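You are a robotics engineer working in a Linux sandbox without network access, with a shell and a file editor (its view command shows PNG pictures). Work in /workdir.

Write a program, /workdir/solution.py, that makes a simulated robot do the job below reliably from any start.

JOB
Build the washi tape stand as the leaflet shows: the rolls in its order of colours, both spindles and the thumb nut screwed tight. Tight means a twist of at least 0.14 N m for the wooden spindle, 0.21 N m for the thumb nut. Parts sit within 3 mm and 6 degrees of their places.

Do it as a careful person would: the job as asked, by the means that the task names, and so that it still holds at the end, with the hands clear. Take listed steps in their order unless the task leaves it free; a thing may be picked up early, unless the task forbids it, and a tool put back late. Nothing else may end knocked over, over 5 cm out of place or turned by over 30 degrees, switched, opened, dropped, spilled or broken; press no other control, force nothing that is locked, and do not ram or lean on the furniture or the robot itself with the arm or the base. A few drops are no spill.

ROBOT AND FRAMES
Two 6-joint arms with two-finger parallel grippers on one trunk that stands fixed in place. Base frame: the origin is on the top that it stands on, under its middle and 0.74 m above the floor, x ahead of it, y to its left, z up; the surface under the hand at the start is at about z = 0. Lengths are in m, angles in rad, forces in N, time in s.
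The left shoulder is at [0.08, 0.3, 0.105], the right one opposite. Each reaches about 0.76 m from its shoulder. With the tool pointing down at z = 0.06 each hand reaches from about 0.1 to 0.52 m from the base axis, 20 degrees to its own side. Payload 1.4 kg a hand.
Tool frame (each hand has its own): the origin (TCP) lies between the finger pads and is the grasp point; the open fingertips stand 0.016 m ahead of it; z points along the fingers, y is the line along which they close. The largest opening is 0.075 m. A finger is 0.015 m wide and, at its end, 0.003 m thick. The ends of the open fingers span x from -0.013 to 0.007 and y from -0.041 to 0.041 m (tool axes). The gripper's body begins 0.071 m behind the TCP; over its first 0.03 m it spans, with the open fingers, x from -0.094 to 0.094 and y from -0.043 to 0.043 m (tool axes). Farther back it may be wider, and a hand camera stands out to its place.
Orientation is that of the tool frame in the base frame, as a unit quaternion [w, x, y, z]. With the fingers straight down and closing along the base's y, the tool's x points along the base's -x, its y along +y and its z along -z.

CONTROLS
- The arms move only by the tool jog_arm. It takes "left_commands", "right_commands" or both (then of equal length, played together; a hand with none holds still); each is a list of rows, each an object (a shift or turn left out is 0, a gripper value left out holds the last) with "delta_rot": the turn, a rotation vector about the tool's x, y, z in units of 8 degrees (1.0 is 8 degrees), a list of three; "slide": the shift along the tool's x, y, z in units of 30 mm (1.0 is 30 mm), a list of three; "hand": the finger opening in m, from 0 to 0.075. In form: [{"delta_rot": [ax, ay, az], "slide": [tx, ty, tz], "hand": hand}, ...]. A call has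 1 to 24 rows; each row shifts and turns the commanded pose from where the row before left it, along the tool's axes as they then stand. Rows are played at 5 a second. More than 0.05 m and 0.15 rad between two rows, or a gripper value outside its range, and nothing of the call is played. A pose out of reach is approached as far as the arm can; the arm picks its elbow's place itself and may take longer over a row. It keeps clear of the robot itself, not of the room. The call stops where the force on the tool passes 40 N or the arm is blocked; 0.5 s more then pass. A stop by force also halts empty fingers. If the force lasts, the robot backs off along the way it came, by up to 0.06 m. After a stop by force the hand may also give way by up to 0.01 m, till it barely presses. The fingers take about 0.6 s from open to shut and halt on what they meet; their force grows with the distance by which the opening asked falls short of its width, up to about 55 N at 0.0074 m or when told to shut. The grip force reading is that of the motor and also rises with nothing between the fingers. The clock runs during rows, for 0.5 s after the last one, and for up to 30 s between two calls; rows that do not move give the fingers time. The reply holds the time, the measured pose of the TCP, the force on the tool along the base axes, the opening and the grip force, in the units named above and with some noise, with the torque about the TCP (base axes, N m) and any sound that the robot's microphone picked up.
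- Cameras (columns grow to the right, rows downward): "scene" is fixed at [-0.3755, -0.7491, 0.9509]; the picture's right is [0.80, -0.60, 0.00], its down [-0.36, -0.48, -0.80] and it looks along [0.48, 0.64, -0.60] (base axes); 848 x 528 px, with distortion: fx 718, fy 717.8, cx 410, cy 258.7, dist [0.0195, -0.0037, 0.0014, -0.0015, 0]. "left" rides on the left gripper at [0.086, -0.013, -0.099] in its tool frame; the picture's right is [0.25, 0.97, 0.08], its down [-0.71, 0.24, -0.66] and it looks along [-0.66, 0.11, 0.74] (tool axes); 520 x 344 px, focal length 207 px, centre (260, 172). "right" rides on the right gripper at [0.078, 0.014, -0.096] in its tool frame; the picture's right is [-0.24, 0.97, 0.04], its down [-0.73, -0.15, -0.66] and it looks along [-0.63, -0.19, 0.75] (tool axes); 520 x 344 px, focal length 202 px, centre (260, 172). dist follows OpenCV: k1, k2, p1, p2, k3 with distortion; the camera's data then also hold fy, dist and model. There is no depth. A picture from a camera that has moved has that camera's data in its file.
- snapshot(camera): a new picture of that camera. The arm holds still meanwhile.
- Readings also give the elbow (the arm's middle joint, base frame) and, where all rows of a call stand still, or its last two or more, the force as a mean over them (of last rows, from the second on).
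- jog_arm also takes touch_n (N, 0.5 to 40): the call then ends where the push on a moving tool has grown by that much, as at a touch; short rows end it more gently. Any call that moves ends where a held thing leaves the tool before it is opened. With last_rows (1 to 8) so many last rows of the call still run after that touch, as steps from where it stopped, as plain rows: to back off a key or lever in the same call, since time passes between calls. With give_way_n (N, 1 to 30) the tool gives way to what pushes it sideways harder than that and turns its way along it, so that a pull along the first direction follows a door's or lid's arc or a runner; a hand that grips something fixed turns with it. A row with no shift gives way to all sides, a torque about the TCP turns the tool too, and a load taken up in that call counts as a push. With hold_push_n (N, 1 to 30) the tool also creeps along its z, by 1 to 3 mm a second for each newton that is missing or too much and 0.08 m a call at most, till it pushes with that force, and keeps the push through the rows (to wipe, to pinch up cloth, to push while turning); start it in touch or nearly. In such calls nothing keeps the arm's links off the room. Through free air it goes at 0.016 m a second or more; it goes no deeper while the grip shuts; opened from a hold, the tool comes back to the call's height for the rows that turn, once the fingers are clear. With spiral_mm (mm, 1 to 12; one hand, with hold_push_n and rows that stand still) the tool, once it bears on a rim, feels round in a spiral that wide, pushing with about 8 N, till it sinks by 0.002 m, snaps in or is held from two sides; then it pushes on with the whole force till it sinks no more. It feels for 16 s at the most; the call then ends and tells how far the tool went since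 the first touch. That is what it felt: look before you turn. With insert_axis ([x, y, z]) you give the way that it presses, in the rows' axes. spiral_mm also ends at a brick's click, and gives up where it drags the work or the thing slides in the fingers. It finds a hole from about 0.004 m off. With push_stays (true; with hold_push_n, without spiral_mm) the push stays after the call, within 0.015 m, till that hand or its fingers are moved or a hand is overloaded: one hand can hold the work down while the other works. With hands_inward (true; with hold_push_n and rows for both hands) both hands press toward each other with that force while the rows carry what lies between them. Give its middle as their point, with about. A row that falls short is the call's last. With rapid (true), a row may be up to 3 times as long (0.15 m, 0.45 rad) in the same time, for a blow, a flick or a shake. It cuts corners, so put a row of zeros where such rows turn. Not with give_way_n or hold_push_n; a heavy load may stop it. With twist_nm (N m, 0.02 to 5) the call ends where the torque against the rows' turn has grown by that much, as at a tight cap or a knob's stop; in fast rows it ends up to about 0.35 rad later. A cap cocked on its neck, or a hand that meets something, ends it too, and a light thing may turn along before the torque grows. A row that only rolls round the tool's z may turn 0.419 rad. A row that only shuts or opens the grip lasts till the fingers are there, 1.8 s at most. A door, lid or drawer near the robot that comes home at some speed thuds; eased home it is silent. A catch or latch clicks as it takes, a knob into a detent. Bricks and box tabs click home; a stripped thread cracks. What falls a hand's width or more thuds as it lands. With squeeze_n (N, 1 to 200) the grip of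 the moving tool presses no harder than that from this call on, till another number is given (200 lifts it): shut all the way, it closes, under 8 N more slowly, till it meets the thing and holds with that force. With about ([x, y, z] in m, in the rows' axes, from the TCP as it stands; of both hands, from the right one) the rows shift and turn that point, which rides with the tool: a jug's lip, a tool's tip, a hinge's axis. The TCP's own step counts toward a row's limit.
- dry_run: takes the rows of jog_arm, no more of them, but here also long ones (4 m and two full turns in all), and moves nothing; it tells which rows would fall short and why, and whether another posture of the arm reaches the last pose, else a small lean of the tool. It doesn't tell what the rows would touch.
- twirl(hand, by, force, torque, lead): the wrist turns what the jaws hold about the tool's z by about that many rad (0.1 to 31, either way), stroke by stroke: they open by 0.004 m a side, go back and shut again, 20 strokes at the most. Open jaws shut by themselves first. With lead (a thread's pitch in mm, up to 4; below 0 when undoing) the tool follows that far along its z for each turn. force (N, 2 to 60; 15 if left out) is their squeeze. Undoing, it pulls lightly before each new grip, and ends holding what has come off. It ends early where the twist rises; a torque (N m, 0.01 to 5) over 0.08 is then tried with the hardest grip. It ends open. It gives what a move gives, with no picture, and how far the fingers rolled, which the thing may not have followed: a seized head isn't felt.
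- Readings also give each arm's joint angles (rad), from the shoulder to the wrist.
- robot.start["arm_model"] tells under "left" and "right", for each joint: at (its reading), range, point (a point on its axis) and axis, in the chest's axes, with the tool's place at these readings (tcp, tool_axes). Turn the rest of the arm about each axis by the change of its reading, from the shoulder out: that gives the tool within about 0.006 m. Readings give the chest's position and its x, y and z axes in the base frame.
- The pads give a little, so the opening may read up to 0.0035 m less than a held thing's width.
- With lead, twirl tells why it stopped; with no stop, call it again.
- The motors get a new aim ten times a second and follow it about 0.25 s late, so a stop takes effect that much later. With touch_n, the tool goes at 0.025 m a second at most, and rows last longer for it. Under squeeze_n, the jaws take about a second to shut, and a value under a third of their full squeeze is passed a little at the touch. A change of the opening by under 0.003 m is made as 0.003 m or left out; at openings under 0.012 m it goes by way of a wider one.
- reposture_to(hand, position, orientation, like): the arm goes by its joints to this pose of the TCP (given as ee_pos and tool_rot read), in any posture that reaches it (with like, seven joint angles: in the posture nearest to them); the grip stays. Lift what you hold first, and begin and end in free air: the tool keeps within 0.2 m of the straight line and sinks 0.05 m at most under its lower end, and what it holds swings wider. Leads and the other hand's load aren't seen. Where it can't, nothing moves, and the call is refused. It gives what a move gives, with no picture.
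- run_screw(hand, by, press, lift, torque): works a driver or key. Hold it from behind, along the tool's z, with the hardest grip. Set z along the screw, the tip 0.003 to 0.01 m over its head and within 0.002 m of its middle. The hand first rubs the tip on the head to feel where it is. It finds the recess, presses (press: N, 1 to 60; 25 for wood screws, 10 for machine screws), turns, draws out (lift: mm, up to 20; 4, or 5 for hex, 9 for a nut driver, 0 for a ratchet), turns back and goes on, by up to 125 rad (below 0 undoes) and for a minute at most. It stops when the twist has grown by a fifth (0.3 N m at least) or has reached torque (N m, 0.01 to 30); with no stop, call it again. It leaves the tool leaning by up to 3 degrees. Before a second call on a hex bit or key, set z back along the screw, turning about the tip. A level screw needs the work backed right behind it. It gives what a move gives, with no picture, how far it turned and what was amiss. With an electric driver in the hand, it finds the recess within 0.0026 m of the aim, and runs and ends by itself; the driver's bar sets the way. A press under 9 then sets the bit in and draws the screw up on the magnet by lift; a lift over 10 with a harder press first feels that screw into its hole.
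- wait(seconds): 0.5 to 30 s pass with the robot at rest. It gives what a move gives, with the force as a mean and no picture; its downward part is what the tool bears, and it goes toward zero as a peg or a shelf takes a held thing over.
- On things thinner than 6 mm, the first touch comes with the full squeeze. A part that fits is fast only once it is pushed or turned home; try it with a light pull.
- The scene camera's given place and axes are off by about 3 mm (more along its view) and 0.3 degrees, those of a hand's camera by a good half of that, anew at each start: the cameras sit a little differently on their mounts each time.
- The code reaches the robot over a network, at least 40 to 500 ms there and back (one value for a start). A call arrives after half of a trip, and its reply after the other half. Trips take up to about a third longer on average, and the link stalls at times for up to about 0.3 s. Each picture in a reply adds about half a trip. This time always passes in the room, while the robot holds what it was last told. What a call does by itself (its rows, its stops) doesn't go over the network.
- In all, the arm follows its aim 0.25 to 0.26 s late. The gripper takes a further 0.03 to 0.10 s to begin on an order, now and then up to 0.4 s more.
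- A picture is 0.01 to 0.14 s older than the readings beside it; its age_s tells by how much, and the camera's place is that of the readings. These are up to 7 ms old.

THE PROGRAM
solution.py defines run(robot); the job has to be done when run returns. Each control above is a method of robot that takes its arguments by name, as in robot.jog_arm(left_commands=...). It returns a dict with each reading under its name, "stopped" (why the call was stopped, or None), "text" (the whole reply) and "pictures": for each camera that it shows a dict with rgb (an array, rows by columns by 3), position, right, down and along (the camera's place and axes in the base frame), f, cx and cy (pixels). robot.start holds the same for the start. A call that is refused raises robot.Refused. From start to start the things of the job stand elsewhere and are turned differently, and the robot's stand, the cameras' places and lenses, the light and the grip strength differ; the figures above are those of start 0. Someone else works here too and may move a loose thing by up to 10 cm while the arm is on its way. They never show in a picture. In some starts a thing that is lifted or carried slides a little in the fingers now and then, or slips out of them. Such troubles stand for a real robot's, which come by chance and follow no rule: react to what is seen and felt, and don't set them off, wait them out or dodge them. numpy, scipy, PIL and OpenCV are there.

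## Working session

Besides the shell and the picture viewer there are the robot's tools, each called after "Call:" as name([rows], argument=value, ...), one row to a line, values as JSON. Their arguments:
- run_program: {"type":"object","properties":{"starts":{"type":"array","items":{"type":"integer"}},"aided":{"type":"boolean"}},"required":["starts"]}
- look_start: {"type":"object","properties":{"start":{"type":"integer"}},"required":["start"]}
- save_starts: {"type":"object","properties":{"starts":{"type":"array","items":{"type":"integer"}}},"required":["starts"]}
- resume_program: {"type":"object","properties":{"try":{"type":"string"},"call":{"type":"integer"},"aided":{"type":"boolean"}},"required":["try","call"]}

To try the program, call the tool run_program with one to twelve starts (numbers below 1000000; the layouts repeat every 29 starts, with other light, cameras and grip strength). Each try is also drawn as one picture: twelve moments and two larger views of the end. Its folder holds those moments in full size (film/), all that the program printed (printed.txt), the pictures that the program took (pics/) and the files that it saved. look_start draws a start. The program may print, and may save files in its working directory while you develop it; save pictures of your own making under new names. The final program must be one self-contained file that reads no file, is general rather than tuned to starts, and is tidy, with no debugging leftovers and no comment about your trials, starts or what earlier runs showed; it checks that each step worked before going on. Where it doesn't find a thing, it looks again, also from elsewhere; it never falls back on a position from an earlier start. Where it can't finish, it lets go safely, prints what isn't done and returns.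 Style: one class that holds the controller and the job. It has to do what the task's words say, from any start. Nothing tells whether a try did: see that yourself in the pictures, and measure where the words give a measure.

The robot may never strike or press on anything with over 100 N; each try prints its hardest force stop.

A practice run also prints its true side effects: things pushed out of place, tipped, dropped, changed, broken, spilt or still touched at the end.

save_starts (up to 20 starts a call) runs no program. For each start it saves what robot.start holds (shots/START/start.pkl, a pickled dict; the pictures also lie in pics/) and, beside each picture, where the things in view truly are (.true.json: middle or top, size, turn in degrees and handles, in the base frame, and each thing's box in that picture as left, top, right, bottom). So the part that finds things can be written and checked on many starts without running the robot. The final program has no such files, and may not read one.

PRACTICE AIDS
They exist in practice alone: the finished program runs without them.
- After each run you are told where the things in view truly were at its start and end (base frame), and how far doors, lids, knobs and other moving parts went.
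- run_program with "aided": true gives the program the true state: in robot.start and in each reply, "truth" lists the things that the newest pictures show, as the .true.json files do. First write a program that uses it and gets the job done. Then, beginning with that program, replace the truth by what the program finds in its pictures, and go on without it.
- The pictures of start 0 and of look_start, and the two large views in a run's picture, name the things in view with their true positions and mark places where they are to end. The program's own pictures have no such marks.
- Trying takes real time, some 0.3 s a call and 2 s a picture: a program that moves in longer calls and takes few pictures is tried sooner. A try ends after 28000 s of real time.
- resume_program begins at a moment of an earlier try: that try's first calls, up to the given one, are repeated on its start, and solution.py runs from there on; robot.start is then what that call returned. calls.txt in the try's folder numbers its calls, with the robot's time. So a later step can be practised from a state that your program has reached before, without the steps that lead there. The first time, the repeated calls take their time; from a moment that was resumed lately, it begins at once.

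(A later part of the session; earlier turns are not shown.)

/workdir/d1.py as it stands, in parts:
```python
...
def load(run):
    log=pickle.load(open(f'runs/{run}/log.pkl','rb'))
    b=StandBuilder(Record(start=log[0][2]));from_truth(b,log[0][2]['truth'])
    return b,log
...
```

Call:
run_program(starts=[623,624,625,626,627,628])

```text
start 623: the program ran to its end; ended at 1313 s after 714 calls; force stops 0; side effects: none; picture: runs/060_start623/film.png
truly, at the start (base frame, m): iron stand base middle [0.352, 0.241, 0.043], turned 35.0 degrees; brass tube middle [0.262, 0.095, 0.025], turned -85.0 degrees; red dotty washi roll middle [0.294, -0.108, 0.0], turned 119.0 degrees; orange dotty washi roll middle [0.301, 0.423, 0.0], turned 170.0 degrees; yellow dotty washi roll middle [0.466, 0.384, 0.0], turned -138.0 degrees; green dotty washi roll middle [0.151, 0.321, 0.0], turned -120.0 degrees; teal dotty washi roll middle [0.509, -0.123, 0.0], turned -168.0 degrees; blue dotty washi roll middle [0.132, -0.091, 0.0], turned -17.0 degrees; purple dotty washi roll middle [0.467, -0.058, 0.0], turned 91.0 degrees; pink dotty washi roll middle [0.403, -0.029, 0.0], turned 76.0 degrees; keeper bar middle [0.352, 0.344, -0.002], turned -165.0 degrees; wooden spindle middle [0.37, 0.079, 0.007], turned 15.0 degrees; wooden spindle middle [0.142, 0.137, 0.007], turned 37.0 degrees; thumb nut middle [0.292, 0.131, 0.0], turned -19.0 degrees; brass press cap middle [0.416, -0.255, -0.001], turned 118.0 degrees; starry backing board middle [0.446, -0.341, 0.006], turned -97.0 degrees
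truly, at the end (base frame, m): iron stand base middle [0.352, 0.241, 0.043], turned 35.0 degrees; brass tube middle [0.352, 0.241, 0.043], turned -1.0 degrees; red dotty washi roll middle [0.313, 0.213, 0.018], turned -151.0 degrees; orange dotty washi roll middle [0.312, 0.213, 0.033], turned 107.0 degrees; yellow dotty washi roll middle [0.312, 0.213, 0.048], turned 142.0 degrees; green dotty washi roll middle [0.312, 0.214, 0.063], turned 85.0 degrees; teal dotty washi roll middle [0.391, 0.268, 0.018], turned -6.0 degrees; blue dotty washi roll middle [0.391, 0.268, 0.033], turned 56.0 degrees; purple dotty washi roll middle [0.391, 0.269, 0.048], turned 154.0 degrees; pink dotty washi roll middle [0.392, 0.268, 0.063], turned 108.0 degrees; keeper bar middle [0.352, 0.242, 0.08], turned -145.0 degrees; wooden spindle middle [0.312, 0.214, 0.047], turned 96.0 degrees; thumb nut middle [0.352, 0.241, 0.092], turned -176.0 degrees; plaque back middle [0.344, -0.383, 0.02], turned -86.0 degrees; thick spacer frame middle [0.287, -0.592, 0.012], turned -86.0 degrees; yellow star charm middle [0.286, -0.247, -0.003], turned -80.0 degrees
The stand is built.

start 624: the program ran to its end; ended at 1123 s after 634 calls; force stops 0; side effects: none; picture: runs/060_start624/film.png
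truly, at the start (base frame, m): iron stand base middle [0.352, 0.358, 0.05], turned -112.0 degrees; brass tube middle [0.26, 0.29, 0.031], turned -90.0 degrees; red dotty washi roll middle [0.301, 0.19, 0.006], turned 158.0 degrees; orange dotty washi roll middle [0.428, 0.215, 0.006], turned -7.0 degrees; yellow dotty washi roll middle [0.422, 0.463, 0.006], turned -164.0 degrees; green dotty washi roll middle [0.197, 0.299, 0.006], turned 68.0 degrees; teal dotty washi roll middle [0.54, 0.586, 0.006], turned -78.0 degrees; purple dotty washi roll middle [0.446, 0.551, 0.006], turned 155.0 degrees; pink dotty washi roll middle [0.393, 0.095, 0.006], turned 164.0 degrees; keeper bar middle [0.37, 0.598, 0.004], turned -97.0 degrees; wooden spindle middle [0.454, 0.078, 0.013], turned -86.0 degrees; wooden spindle middle [0.451, 0.329, 0.013], turned -141.0 degrees; thumb nut middle [0.215, 0.163, 0.006], turned 41.0 degrees; teal front frame middle [0.425, -0.406, 0.015], turned -91.0 degrees; plaque back middle [0.318, -0.2, 0.027], turned -91.0 degrees; starry backing board middle [0.418, -0.173, 0.012], turned -93.0 degrees
truly, at the end (base frame, m): iron stand base middle [0.352, 0.357, 0.05], turned -112.0 degrees; brass tube middle [0.351, 0.357, 0.049], turned -62.0 degrees; red dotty washi roll middle [0.37, 0.402, 0.024], turned -121.0 degrees; orange dotty washi roll middle [0.37, 0.402, 0.039], turned 31.0 degrees; yellow dotty washi roll middle [0.37, 0.401, 0.054], turned 136.0 degrees; green dotty washi roll middle [0.37, 0.401, 0.069], turned 37.0 degrees; teal dotty washi roll middle [0.333, 0.312, 0.024], turned -101.0 degrees; blue dotty washi roll middle [0.335, 0.313, 0.039], turned 168.0 degrees; purple dotty washi roll middle [0.334, 0.314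, 0.054], turned 171.0 degrees; pink dotty washi roll middle [0.334, 0.312, 0.069], turned -172.0 degrees; keeper bar middle [0.351, 0.357, 0.086], turned -112.0 degrees; wooden spindle middle [0.334, 0.313, 0.054], turned -112.0 degrees; thumb nut middle [0.352, 0.357, 0.098], turned -161.0 degrees; thick spacer frame middle [0.245, -0.403, 0.018], turned -91.0 degrees; clear pane middle [0.335, -0.405, 0.014], turned -91.0 degrees; teal front frame middle [0.425, -0.406, 0.015], turned -91.0 degrees
The stand is built.

start 625: the program ran to its end; ended at 1261 s after 872 calls; force stops 0; side effects: none; picture: runs/060_start625/film.png
truly, at the start (base frame, m): iron stand base middle [0.357, 0.054, 0.048], turned -101.0 degrees; brass tube middle [0.291, -0.115, 0.03], turned -84.0 degrees; red dotty washi roll middle [0.481, -0.068, 0.005], turned -138.0 degrees; orange dotty washi roll middle [0.264, 0.061, 0.005], turned 103.0 degrees; yellow dotty washi roll middle [0.193, -0.032, 0.005], turned -61.0 degrees; green dotty washi roll middle [0.476, 0.072, 0.005], turned -144.0 degrees; teal dotty washi roll middle [0.384, -0.132, 0.005], turned 133.0 degrees; blue dotty washi roll middle [0.238, 0.238, 0.005], turned -117.0 degrees; purple dotty washi roll middle [0.324, 0.247, 0.005], turned -87.0 degrees; pink dotty washi roll middle [0.178, -0.18, 0.005], turned 166.0 degrees; keeper bar middle [0.46, 0.158, 0.003], turned -14.0 degrees; wooden spindle middle [0.426, 0.25, 0.012], turned 148.0 degrees; wooden spindle middle [0.219, 0.143, 0.012], turned 30.0 degrees; thumb nut middle [0.333, -0.19, 0.005], turned 153.0 degrees; brass press cap middle [0.387, -0.26, 0.004], turned 129.0 degrees; brass press cap middle [0.415, -0.333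, 0.004], turned 29.0 degrees
truly, at the end (base frame, m): iron stand base middle [0.356, 0.054, 0.048], turned -101.0 degrees; brass tube middle [0.356, 0.054, 0.048], turned -104.0 degrees; red dotty washi roll middle [0.365, 0.101, 0.023], turned 144.0 degrees; orange dotty washi roll middle [0.365, 0.102, 0.038], turned 121.0 degrees; yellow dotty washi roll middle [0.365, 0.1, 0.053], turned -83.0 degrees; green dotty washi roll middle [0.365, 0.1, 0.068], turned 163.0 degrees; teal dotty washi roll middle [0.348, 0.007, 0.023], turned -149.0 degrees; blue dotty washi roll middle [0.347, 0.006, 0.038], turned -180.0 degrees; purple dotty washi roll middle [0.346, 0.007, 0.053], turned -177.0 degrees; pink dotty washi roll middle [0.347, 0.006, 0.068], turned -114.0 degrees; keeper bar middle [0.356, 0.053, 0.085], turned -101.0 degrees; wooden spindle middle [0.347, 0.007, 0.052], turned 141.0 degrees; wooden spindle middle [0.365, 0.101, 0.052], turned -101.0 degrees; thumb nut middle [0.356, 0.054, 0.097], turned -43.0 degrees; plaque back middle [0.297, -0.484, 0.025], turned -94.0 degrees; yellow star charm middle [0.247, -0.347, 0.002], turned -103.0 degrees
The stand is built.

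start 626: the program ran to its end; ended at 912 s after 625 calls; force stops 0; side effects: none; picture: runs/060_start626/film.png
truly, at the start (base frame, m): iron stand base middle [0.31, 0.231, 0.044], turned -78.0 degrees; brass tube middle [0.141, 0.147, 0.026], turned -77.0 degrees; red dotty washi roll middle [0.305, 0.097, 0.001], turned -132.0 degrees; orange dotty washi roll middle [0.267, 0.017, 0.001], turned 122.0 degrees; yellow dotty washi roll middle [0.346, 0.021, 0.001], turned 42.0 degrees; green dotty washi roll middle [0.294, 0.389, 0.001], turned 121.0 degrees; blue dotty washi roll middle [0.302, 0.473, 0.001], turned -174.0 degrees; purple dotty washi roll middle [0.416, 0.458, 0.001], turned -65.0 degrees; pink dotty washi roll middle [0.411, -0.039, 0.001], turned -41.0 degrees; keeper bar middle [0.209, 0.305, -0.002], turned 73.0 degrees; wooden spindle middle [0.404, 0.341, 0.007], turned 176.0 degrees; wooden spindle middle [0.404, 0.276, 0.007], turned -176.0 degrees; thumb nut middle [0.418, 0.155, 0.0], turned -149.0 degrees; starry backing board middle [0.425, -0.298, 0.009], turned -91.0 degrees; plaque back middle [0.3, -0.302, 0.021], turned -88.0 degrees; washi stand leaflet middle [0.581, 0.24, 0.126], turned -88.0 degrees
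truly, at the end (base frame, m): iron stand base middle [0.31, 0.231, 0.044], turned -79.0 degrees; brass tube middle [0.311, 0.231, 0.044], turned -47.0 degrees; red dotty washi roll middle [0.3, 0.278, 0.019], turned -1.0 degrees; orange dotty washi roll middle [0.301, 0.277, 0.034], turned -117.0 degrees; yellow dotty washi roll middle [0.301, 0.278, 0.049], turned 17.0 degrees; green dotty washi roll middle [0.301, 0.277, 0.064], turned 127.0 degrees; teal dotty washi roll middle [0.32, 0.184, 0.019], turned 68.0 degrees; blue dotty washi roll middle [0.32, 0.184, 0.034], turned 132.0 degrees; purple dotty washi roll middle [0.32, 0.184, 0.049], turned -146.0 degrees; pink dotty washi roll middle [0.319, 0.184, 0.064], turned 13.0 degrees; keeper bar middle [0.311, 0.23, 0.081], turned -79.0 degrees; wooden spindle middle [0.319, 0.184, 0.048], turned 148.0 degrees; wooden spindle middle [0.301, 0.278, 0.048], turned -120.0 degrees; thumb nut middle [0.31, 0.231, 0.093], turned 30.0 degrees; thick spacer frame middle [0.239, -0.51, 0.012], turned -88.0 degrees; clear pane middle [0.329, -0.506, 0.009], turned -88.0 degrees
The stand is built.

start 627: the program ran to its end; ended at 1136 s after 742 calls; force stops 0; side effects: none; picture: runs/060_start627/film.png
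truly, at the start (base frame, m): iron stand base middle [0.394, 0.044, 0.05], turned -78.0 degrees; brass tube middle [0.234, -0.002, 0.032], turned -103.0 degrees; red dotty washi roll middle [0.18, 0.025, 0.007], turned -76.0 degrees; orange dotty washi roll middle [0.409, -0.105, 0.007], turned -178.0 degrees; yellow dotty washi roll middle [0.461, 0.189, 0.007], turned -11.0 degrees; green dotty washi roll middle [0.085, -0.072, 0.007], turned -167.0 degrees; teal dotty washi roll middle [0.479, 0.055, 0.007], turned -145.0 degrees; blue dotty washi roll middle [0.211, -0.124, 0.007], turned 149.0 degrees; purple dotty washi roll middle [0.284, 0.164, 0.007], turned -113.0 degrees; pink dotty washi roll middle [0.146, 0.193, 0.007], turned 69.0 degrees; keeper bar middle [0.337, 0.318, 0.005], turned 65.0 degrees; wooden spindle middle [0.294, 0.222, 0.014], turned 165.0 degrees; wooden spindle middle [0.482, 0.312, 0.014], turned 22.0 degrees; thumb nut middle [0.379, -0.163, 0.007], turned -26.0 degrees; brass press cap middle [0.372, -0.33, 0.006], turned 61.0 degrees; brass press cap middle [0.389, -0.245, 0.006], turned 99.0 degrees
truly, at the end (base frame, m): iron stand base middle [0.393, 0.044, 0.05], turned -78.0 degrees; brass tube middle [0.393, 0.044, 0.05], turned -119.0 degrees; red dotty washi roll middle [0.382, 0.091, 0.025], turned 54.0 degrees; orange dotty washi roll middle [0.382, 0.09, 0.04], turned 170.0 degrees; yellow dotty washi roll middle [0.383, 0.09, 0.055], turned -62.0 degrees; green dotty washi roll middle [0.382, 0.09, 0.07], turned -99.0 degrees; teal dotty washi roll middle [0.403, -0.004, 0.025], turned -137.0 degrees; blue dotty washi roll middle [0.403, -0.004, 0.04], turned 176.0 degrees; purple dotty washi roll middle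 [0.403, -0.003, 0.055], turned -76.0 degrees; pink dotty washi roll middle [0.403, -0.002, 0.07], turned -95.0 degrees; keeper bar middle [0.393, 0.043, 0.087], turned -78.0 degrees; wooden spindle middle [0.383, 0.091, 0.054], turned 39.0 degrees; thumb nut middle [0.393, 0.044, 0.099], turned 153.0 degrees; plaque back middle [0.291, -0.427, 0.027], turned -95.0 degrees; yellow star charm middle [0.2, -0.296, 0.004], turned -113.0 degrees; thick spacer frame middle [0.203, -0.625, 0.019], turned -95.0 degrees
The stand is built.

start 628: the program ran to its end; ended at 995 s after 664 calls; force stops 0; side effects: none; picture: runs/060_start628/film.png
truly, at the start (base frame, m): iron stand base middle [0.306, 0.095, 0.048], turned -93.0 degrees; brass tube middle [0.154, 0.041, 0.029], turned -103.0 degrees; red dotty washi roll middle [0.349, -0.077, 0.004], turned 13.0 degrees; orange dotty washi roll middle [0.127, 0.228, 0.004], turned 66.0 degrees; yellow dotty washi roll middle [0.211, -0.153, 0.004], turned -103.0 degrees; green dotty washi roll middle [0.266, -0.084, 0.004], turned 180.0 degrees; teal dotty washi roll middle [0.204, 0.255, 0.004], turned 65.0 degrees; blue dotty washi roll middle [0.214, 0.178, 0.004], turned -10.0 degrees; purple dotty washi roll middle [0.206, 0.098, 0.004], turned -100.0 degrees; pink dotty washi roll middle [0.412, 0.179, 0.004], turned -21.0 degrees; keeper bar middle [0.334, 0.309, 0.002], turned -34.0 degrees; wooden spindle middle [0.445, -0.183, 0.011], turned 43.0 degrees; wooden spindle middle [0.398, 0.123, 0.011], turned 168.0 degrees; thumb nut middle [0.156, -0.059, 0.004], turned -114.0 degrees; brass press cap middle [0.367, -0.297, 0.003], turned 124.0 degrees; starry backing board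 middle [0.386, -0.433, 0.012], turned -92.0 degrees
truly, at the end (base frame, m): iron stand base middle [0.306, 0.095, 0.048], turned -92.0 degrees; brass tube middle [0.306, 0.095, 0.047], turned -121.0 degrees; red dotty washi roll middle [0.308, 0.143, 0.022], turned -33.0 degrees; orange dotty washi roll middle [0.308, 0.143, 0.037], turned 107.0 degrees; yellow dotty washi roll middle [0.307, 0.143, 0.052], turned -119.0 degrees; green dotty washi roll middle [0.307, 0.143, 0.067], turned 170.0 degrees; teal dotty washi roll middle [0.305, 0.047, 0.022], turned -27.0 degrees; blue dotty washi roll middle [0.304, 0.047, 0.037], turned 49.0 degrees; purple dotty washi roll middle [0.305, 0.048, 0.052], turned -41.0 degrees; pink dotty washi roll middle [0.305, 0.048, 0.067], turned -48.0 degrees; keeper bar middle [0.306, 0.095, 0.084], turned -93.0 degrees; wooden spindle middle [0.308, 0.143, 0.052], turned -118.0 degrees; wooden spindle middle [0.304, 0.047, 0.052], turned 117.0 degrees; thumb nut middle [0.306, 0.095, 0.096], turned 19.0 degrees; plaque back middle [0.276, -0.43, 0.025], turned -92.0 degrees; brass press cap middle [0.241, -0.289, 0.003], turned 111.0 degrees
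The stand is built.
```

```bash
cd /workdir && cmp solution.py final.py && cmp solution.py runs/060_start628/solution.py && echo same; python3 - <<'EOF'
import cv2,glob,os,numpy as np
ims=[]
for d in sorted(glob.glob('runs/059*')+glob.glob('runs/060*')):
    f=sorted(glob.glob(d+'/pics/*.png')+glob.glob(d+'/pics/*.jpg'),key=lambda f:int(os.path.basename(f).split('_')[0]))[-1]
    im=cv2.resize(cv2.imread(f)[:230,110:410],None,fx=1,fy=1);cv2.putText(im,d[-3:],(5,20),0,.7,(0,0,255),2);ims.append(im)
ims+=[ims[0]*0]*(-len(ims)%5)
cv2.imwrite('tmp/ends.jpg',np.vstack([np.hstack(ims[k:k+5]) for k in range(0,len(ims),5)]))
for d in sorted(sum((glob.glob('runs/%s*'%r) for r in('053','054','059','060')),[])):
    n=sorted(int(os.path.basename(f).split('_')[0]) for f in glob.glob(d+'/pics/*scene.json'))
    print(d[-3:],n,len(glob.glob(d+'/pics/*.json')),end=' | ')
EOF
echo; cat runs/05[349]*/calls.txt runs/060*/calls.txt | cut -d' ' -f4- | sort | uniq -c
```

```text
same
571 [0, 4] 141 | 572 [0, 4] 162 | 573 [0, 4] 185 | 574 [0, 4] 140 | 575 [0, 3, 37] 157 | 576 [0, 3] 148 | 577 [0, 4] 137 | 578 [0, 4] 148 | 579 [0, 4] 138 | 580 [0, 4] 143 | 581 [0, 4] 148 | 582 [0, 4] 147 | 583 [0, 4, 38] 147 | 584 [0, 4] 143 | 585 [0, 4] 142 | 586 [0, 4] 144 | 616 [0, 3] 141 | 617 [0, 4] 150 | 618 [0, 4] 149 | 619 [0, 4] 163 | 620 [0, 4, 41] 160 | 621 [0, 4, 40, 75, 399] 188 | 622 [0, 4] 146 | 623 [0, 4] 157 | 624 [0, 4] 141 | 625 [0, 4] 205 | 626 [0, 4] 139 | 627 [0, 4] 149 | 628 [0, 4] 146 | 
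     15 dry_run
  15417 jog_arm
   4317 snapshot
```

View /workdir/tmp/ends.jpg

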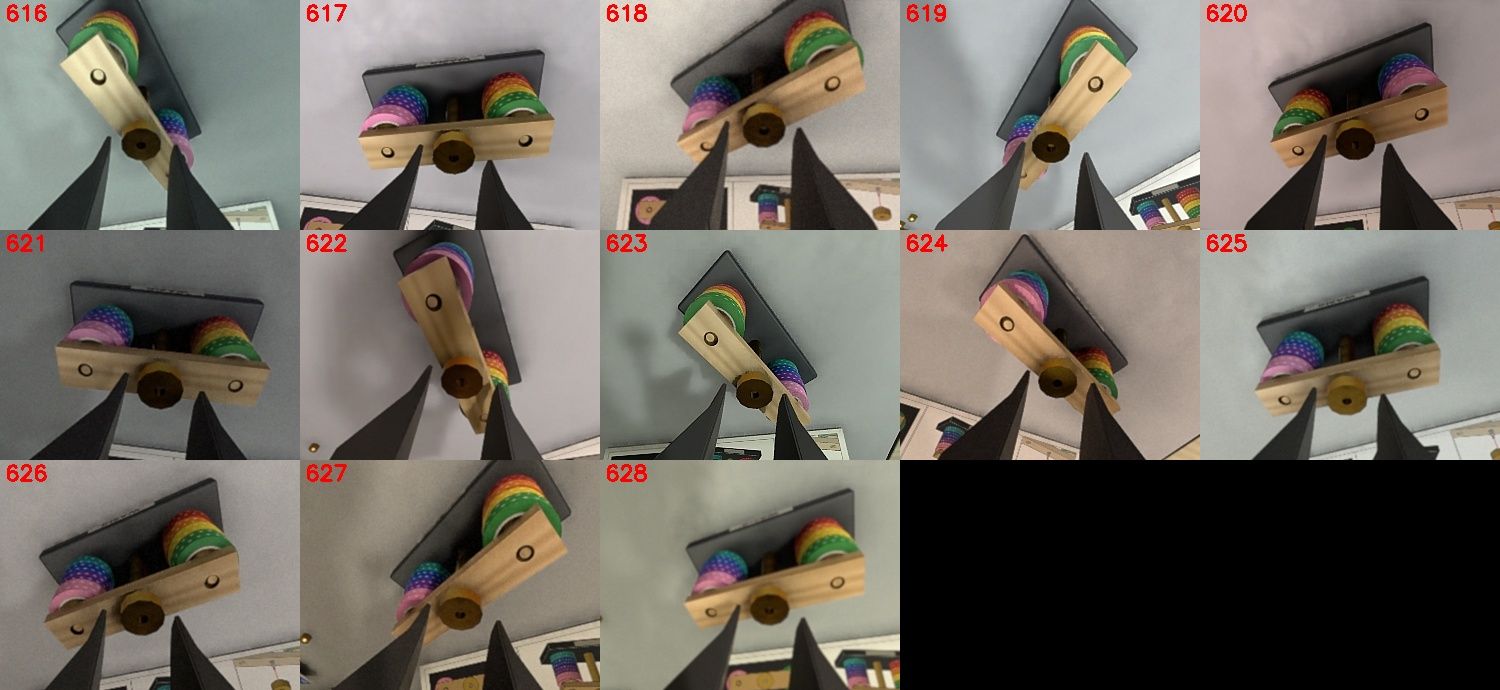

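```bash
cd /workdir && cat > strip.py <<'EOF'
import cv2,glob,os,json,sys,numpy as np
def strip(s):
    d=glob.glob('runs/0[56]*_start%s'%s)[-1];ims=[];last=np.zeros(3)
    for f in sorted(glob.glob(d+'/pics/*t.png'),key=lambda f:int(os.path.basename(f).split('_')[0]))[12:]:
        p=np.array(json.load(open(f[:-3]+'json'))['position']);far=np.linalg.norm(p-last)>.016;last=p
        if far:
            im=cv2.resize(cv2.imread(f)[10:230,130:390],(78,66),interpolation=cv2.INTER_AREA);cv2.putText(im,os.path.basename(f).split('_')[0],(0,9),0,.33,(0,0,255),1);ims.append(im)
    t=ims[0]*0;cv2.putText(t,s,(5,40),0,.9,(255,255,255),2);ims=[t]+ims;ims+=[t*0]*(-len(ims)%20)
    return np.vstack([np.hstack(ims[k:k+20]) for k in range(0,len(ims),20)])
cv2.imwrite(sys.argv[1],np.vstack([strip(s) for s in sys.argv[2:]]))
EOF
python3 strip.py tmp/s1.jpg 619 620 621; python3 strip.py tmp/s2.jpg 622 623 624; python3 strip.py tmp/s3.jpg 625 626; python3 strip.py tmp/s4.jpg 627 628
```

```text
(no output)
```

View /workdir/tmp/s1.jpg

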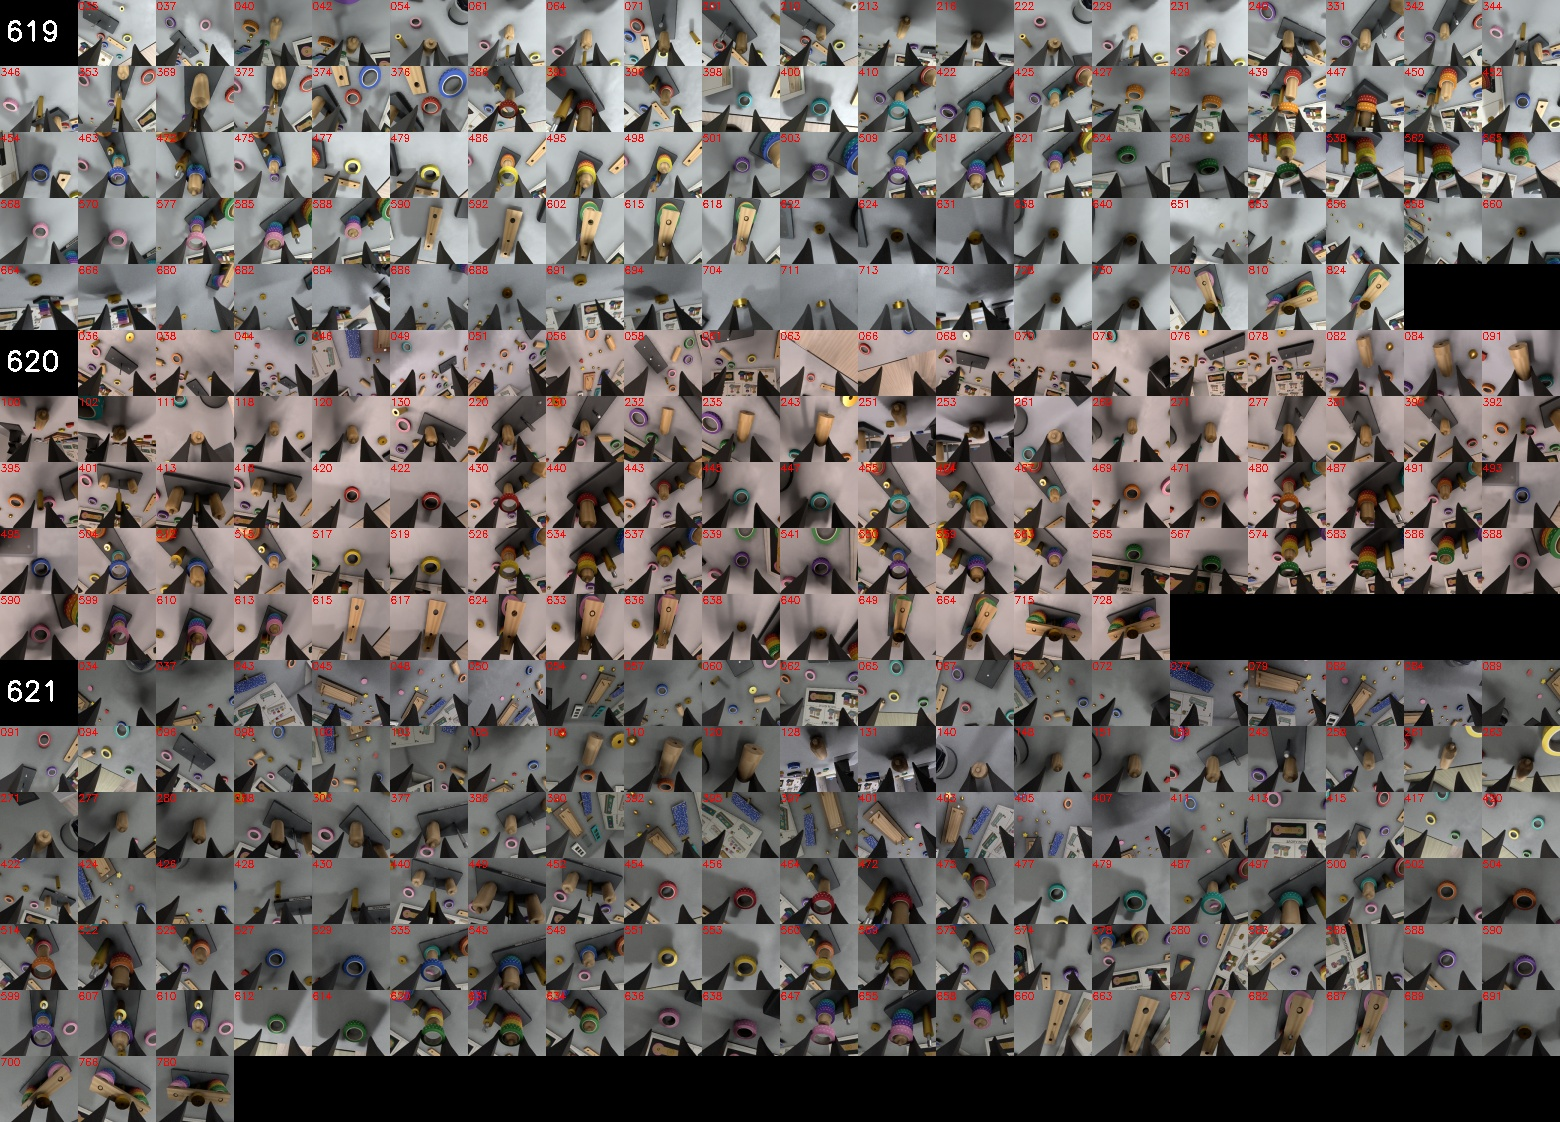

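View /workdir/tmp/s2.jpg

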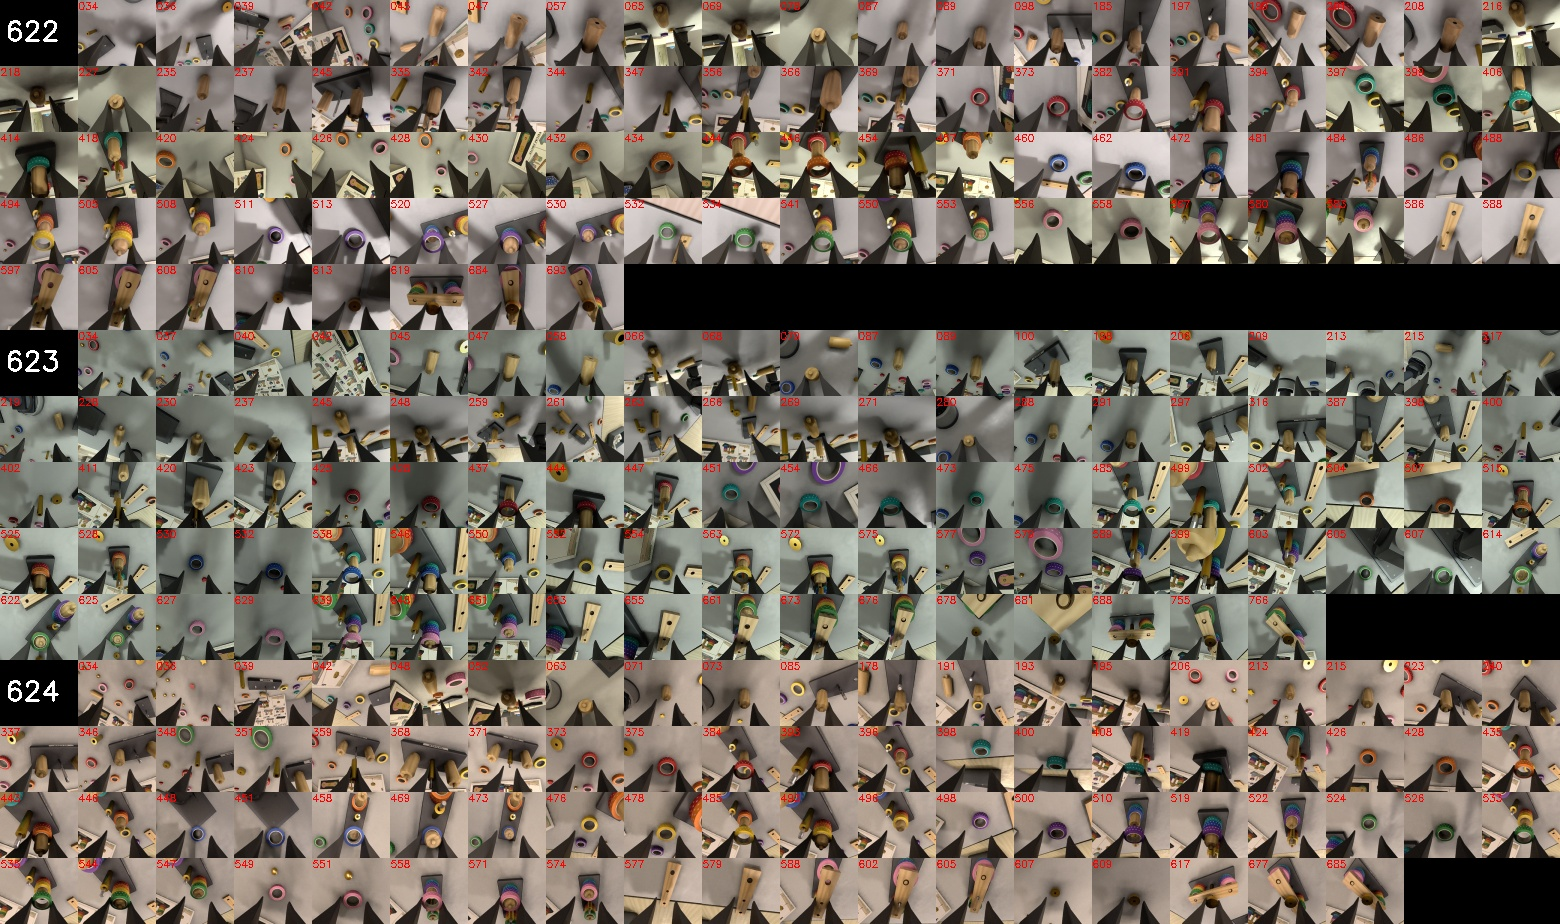

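View /workdir/tmp/s3.jpg

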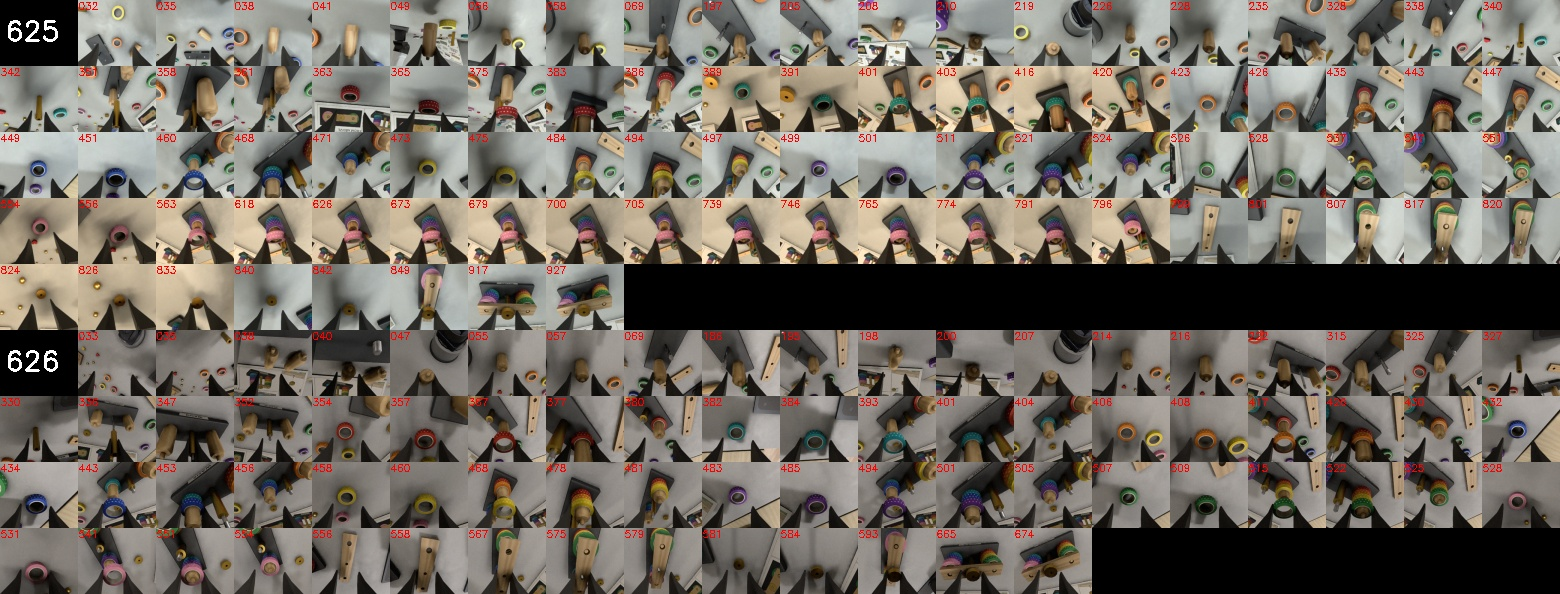

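View /workdir/tmp/s4.jpg

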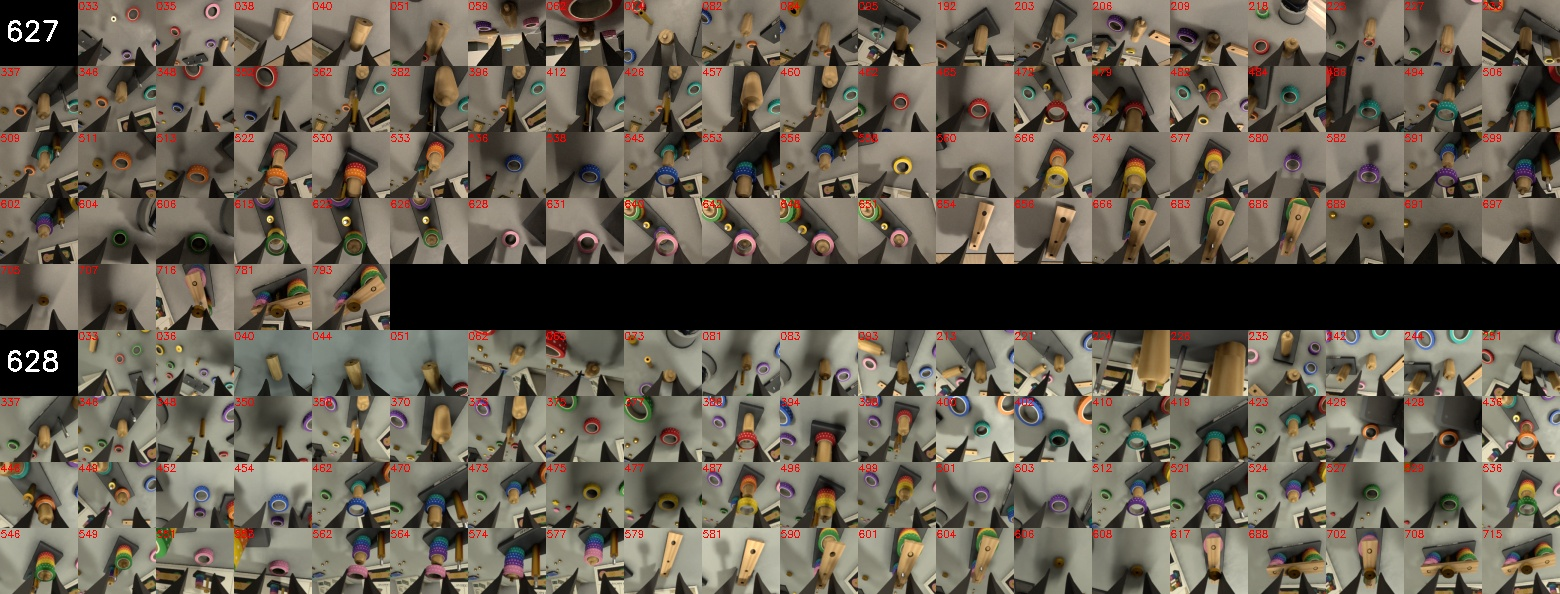

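```bash
cd /workdir && python3 - <<'EOF'
import cv2,glob,os,json,numpy as np
def pics(s,a,b):
    d=glob.glob('runs/0[56]*_start%s'%s)[-1]
    return [f for f in sorted(glob.glob(d+'/pics/*t.png')) if a<=int(os.path.basename(f).split('_')[0])<=b]
P=pics(625,554,796)
print(*['%s:%d'%(os.path.basename(f)[:3],1e3*json.load(open(f[:-3]+'json'))['position'][2]) for f in P])
def tile(f,box):
    im=cv2.resize(cv2.imread(f)[box[1]:box[3],box[0]:box[2]],(260,220),interpolation=cv2.INTER_AREA);cv2.putText(im,f.split('start')[1][:3]+' '+os.path.basename(f)[:3],(2,14),0,.5,(0,0,255),1);return im
ims=[tile(f,(160,50,360,220)) for f in P[1:5]+pics(625,618,626)[:2]+P[-6:]]
ims+=[tile(f,(60,0,466,344)) for f in pics(619,640,651)[:2]+pics(619,666,680)[:2]+pics(623,248,259)[:2]]
cv2.imwrite('tmp/m1.jpg',np.vstack([np.hstack(ims[k:k+6]) for k in range(0,18,6)]))
EOF
sed -n '505,745p' runs/060_start625/calls.txt | awk '{printf "%s", ($0~/snapshot/)?"s":"."}'
```

```text
554:164 556:127 563:213 565:199 589:207 590:207 591:207 593:202 594:202 595:202 618:178 619:178 620:178 626:211 627:211 628:211 630:202 631:202 632:202 651:208 652:208 653:208 655:201 656:201 657:201 673:178 674:178 679:211 680:211 681:212 683:201 684:201 685:201 700:178 705:212 706:212 707:212 709:201 710:200 711:200 722:214 723:214 724:214 726:201 727:201 728:201 739:178 740:178 741:178 746:213 747:215 748:215 750:202 751:201 752:202 765:178 766:178 767:178 774:209 775:210 776:210 778:201 779:202 780:202 791:176 792:177 793:176 796:210
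..s.s......s.s......................sss.sss.....................sss.....sss.sss.................sss.sss...............ss....sss.sss.............s....sss.sss.........sss.sss..........sss....sss.sss............sss.....sss.sss..........sss..s..
```

View /workdir/tmp/m1.jpg

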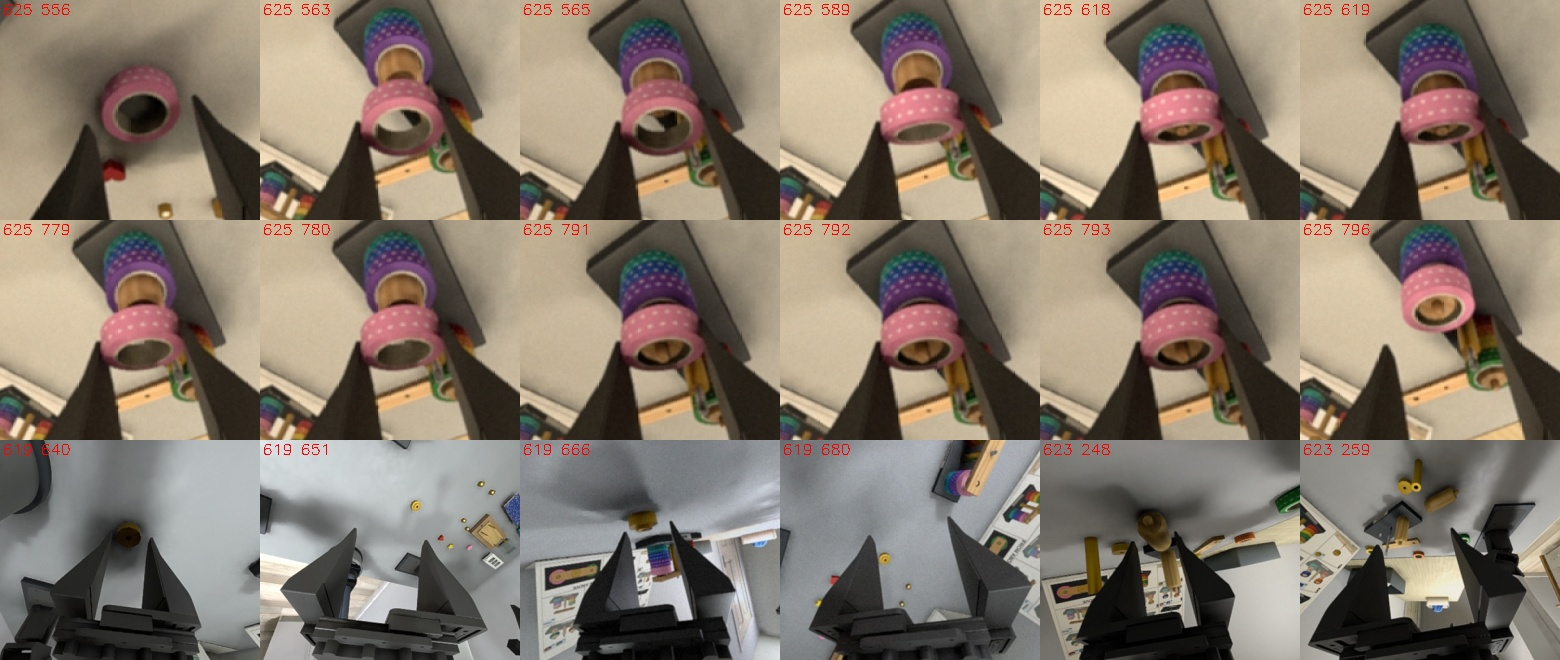

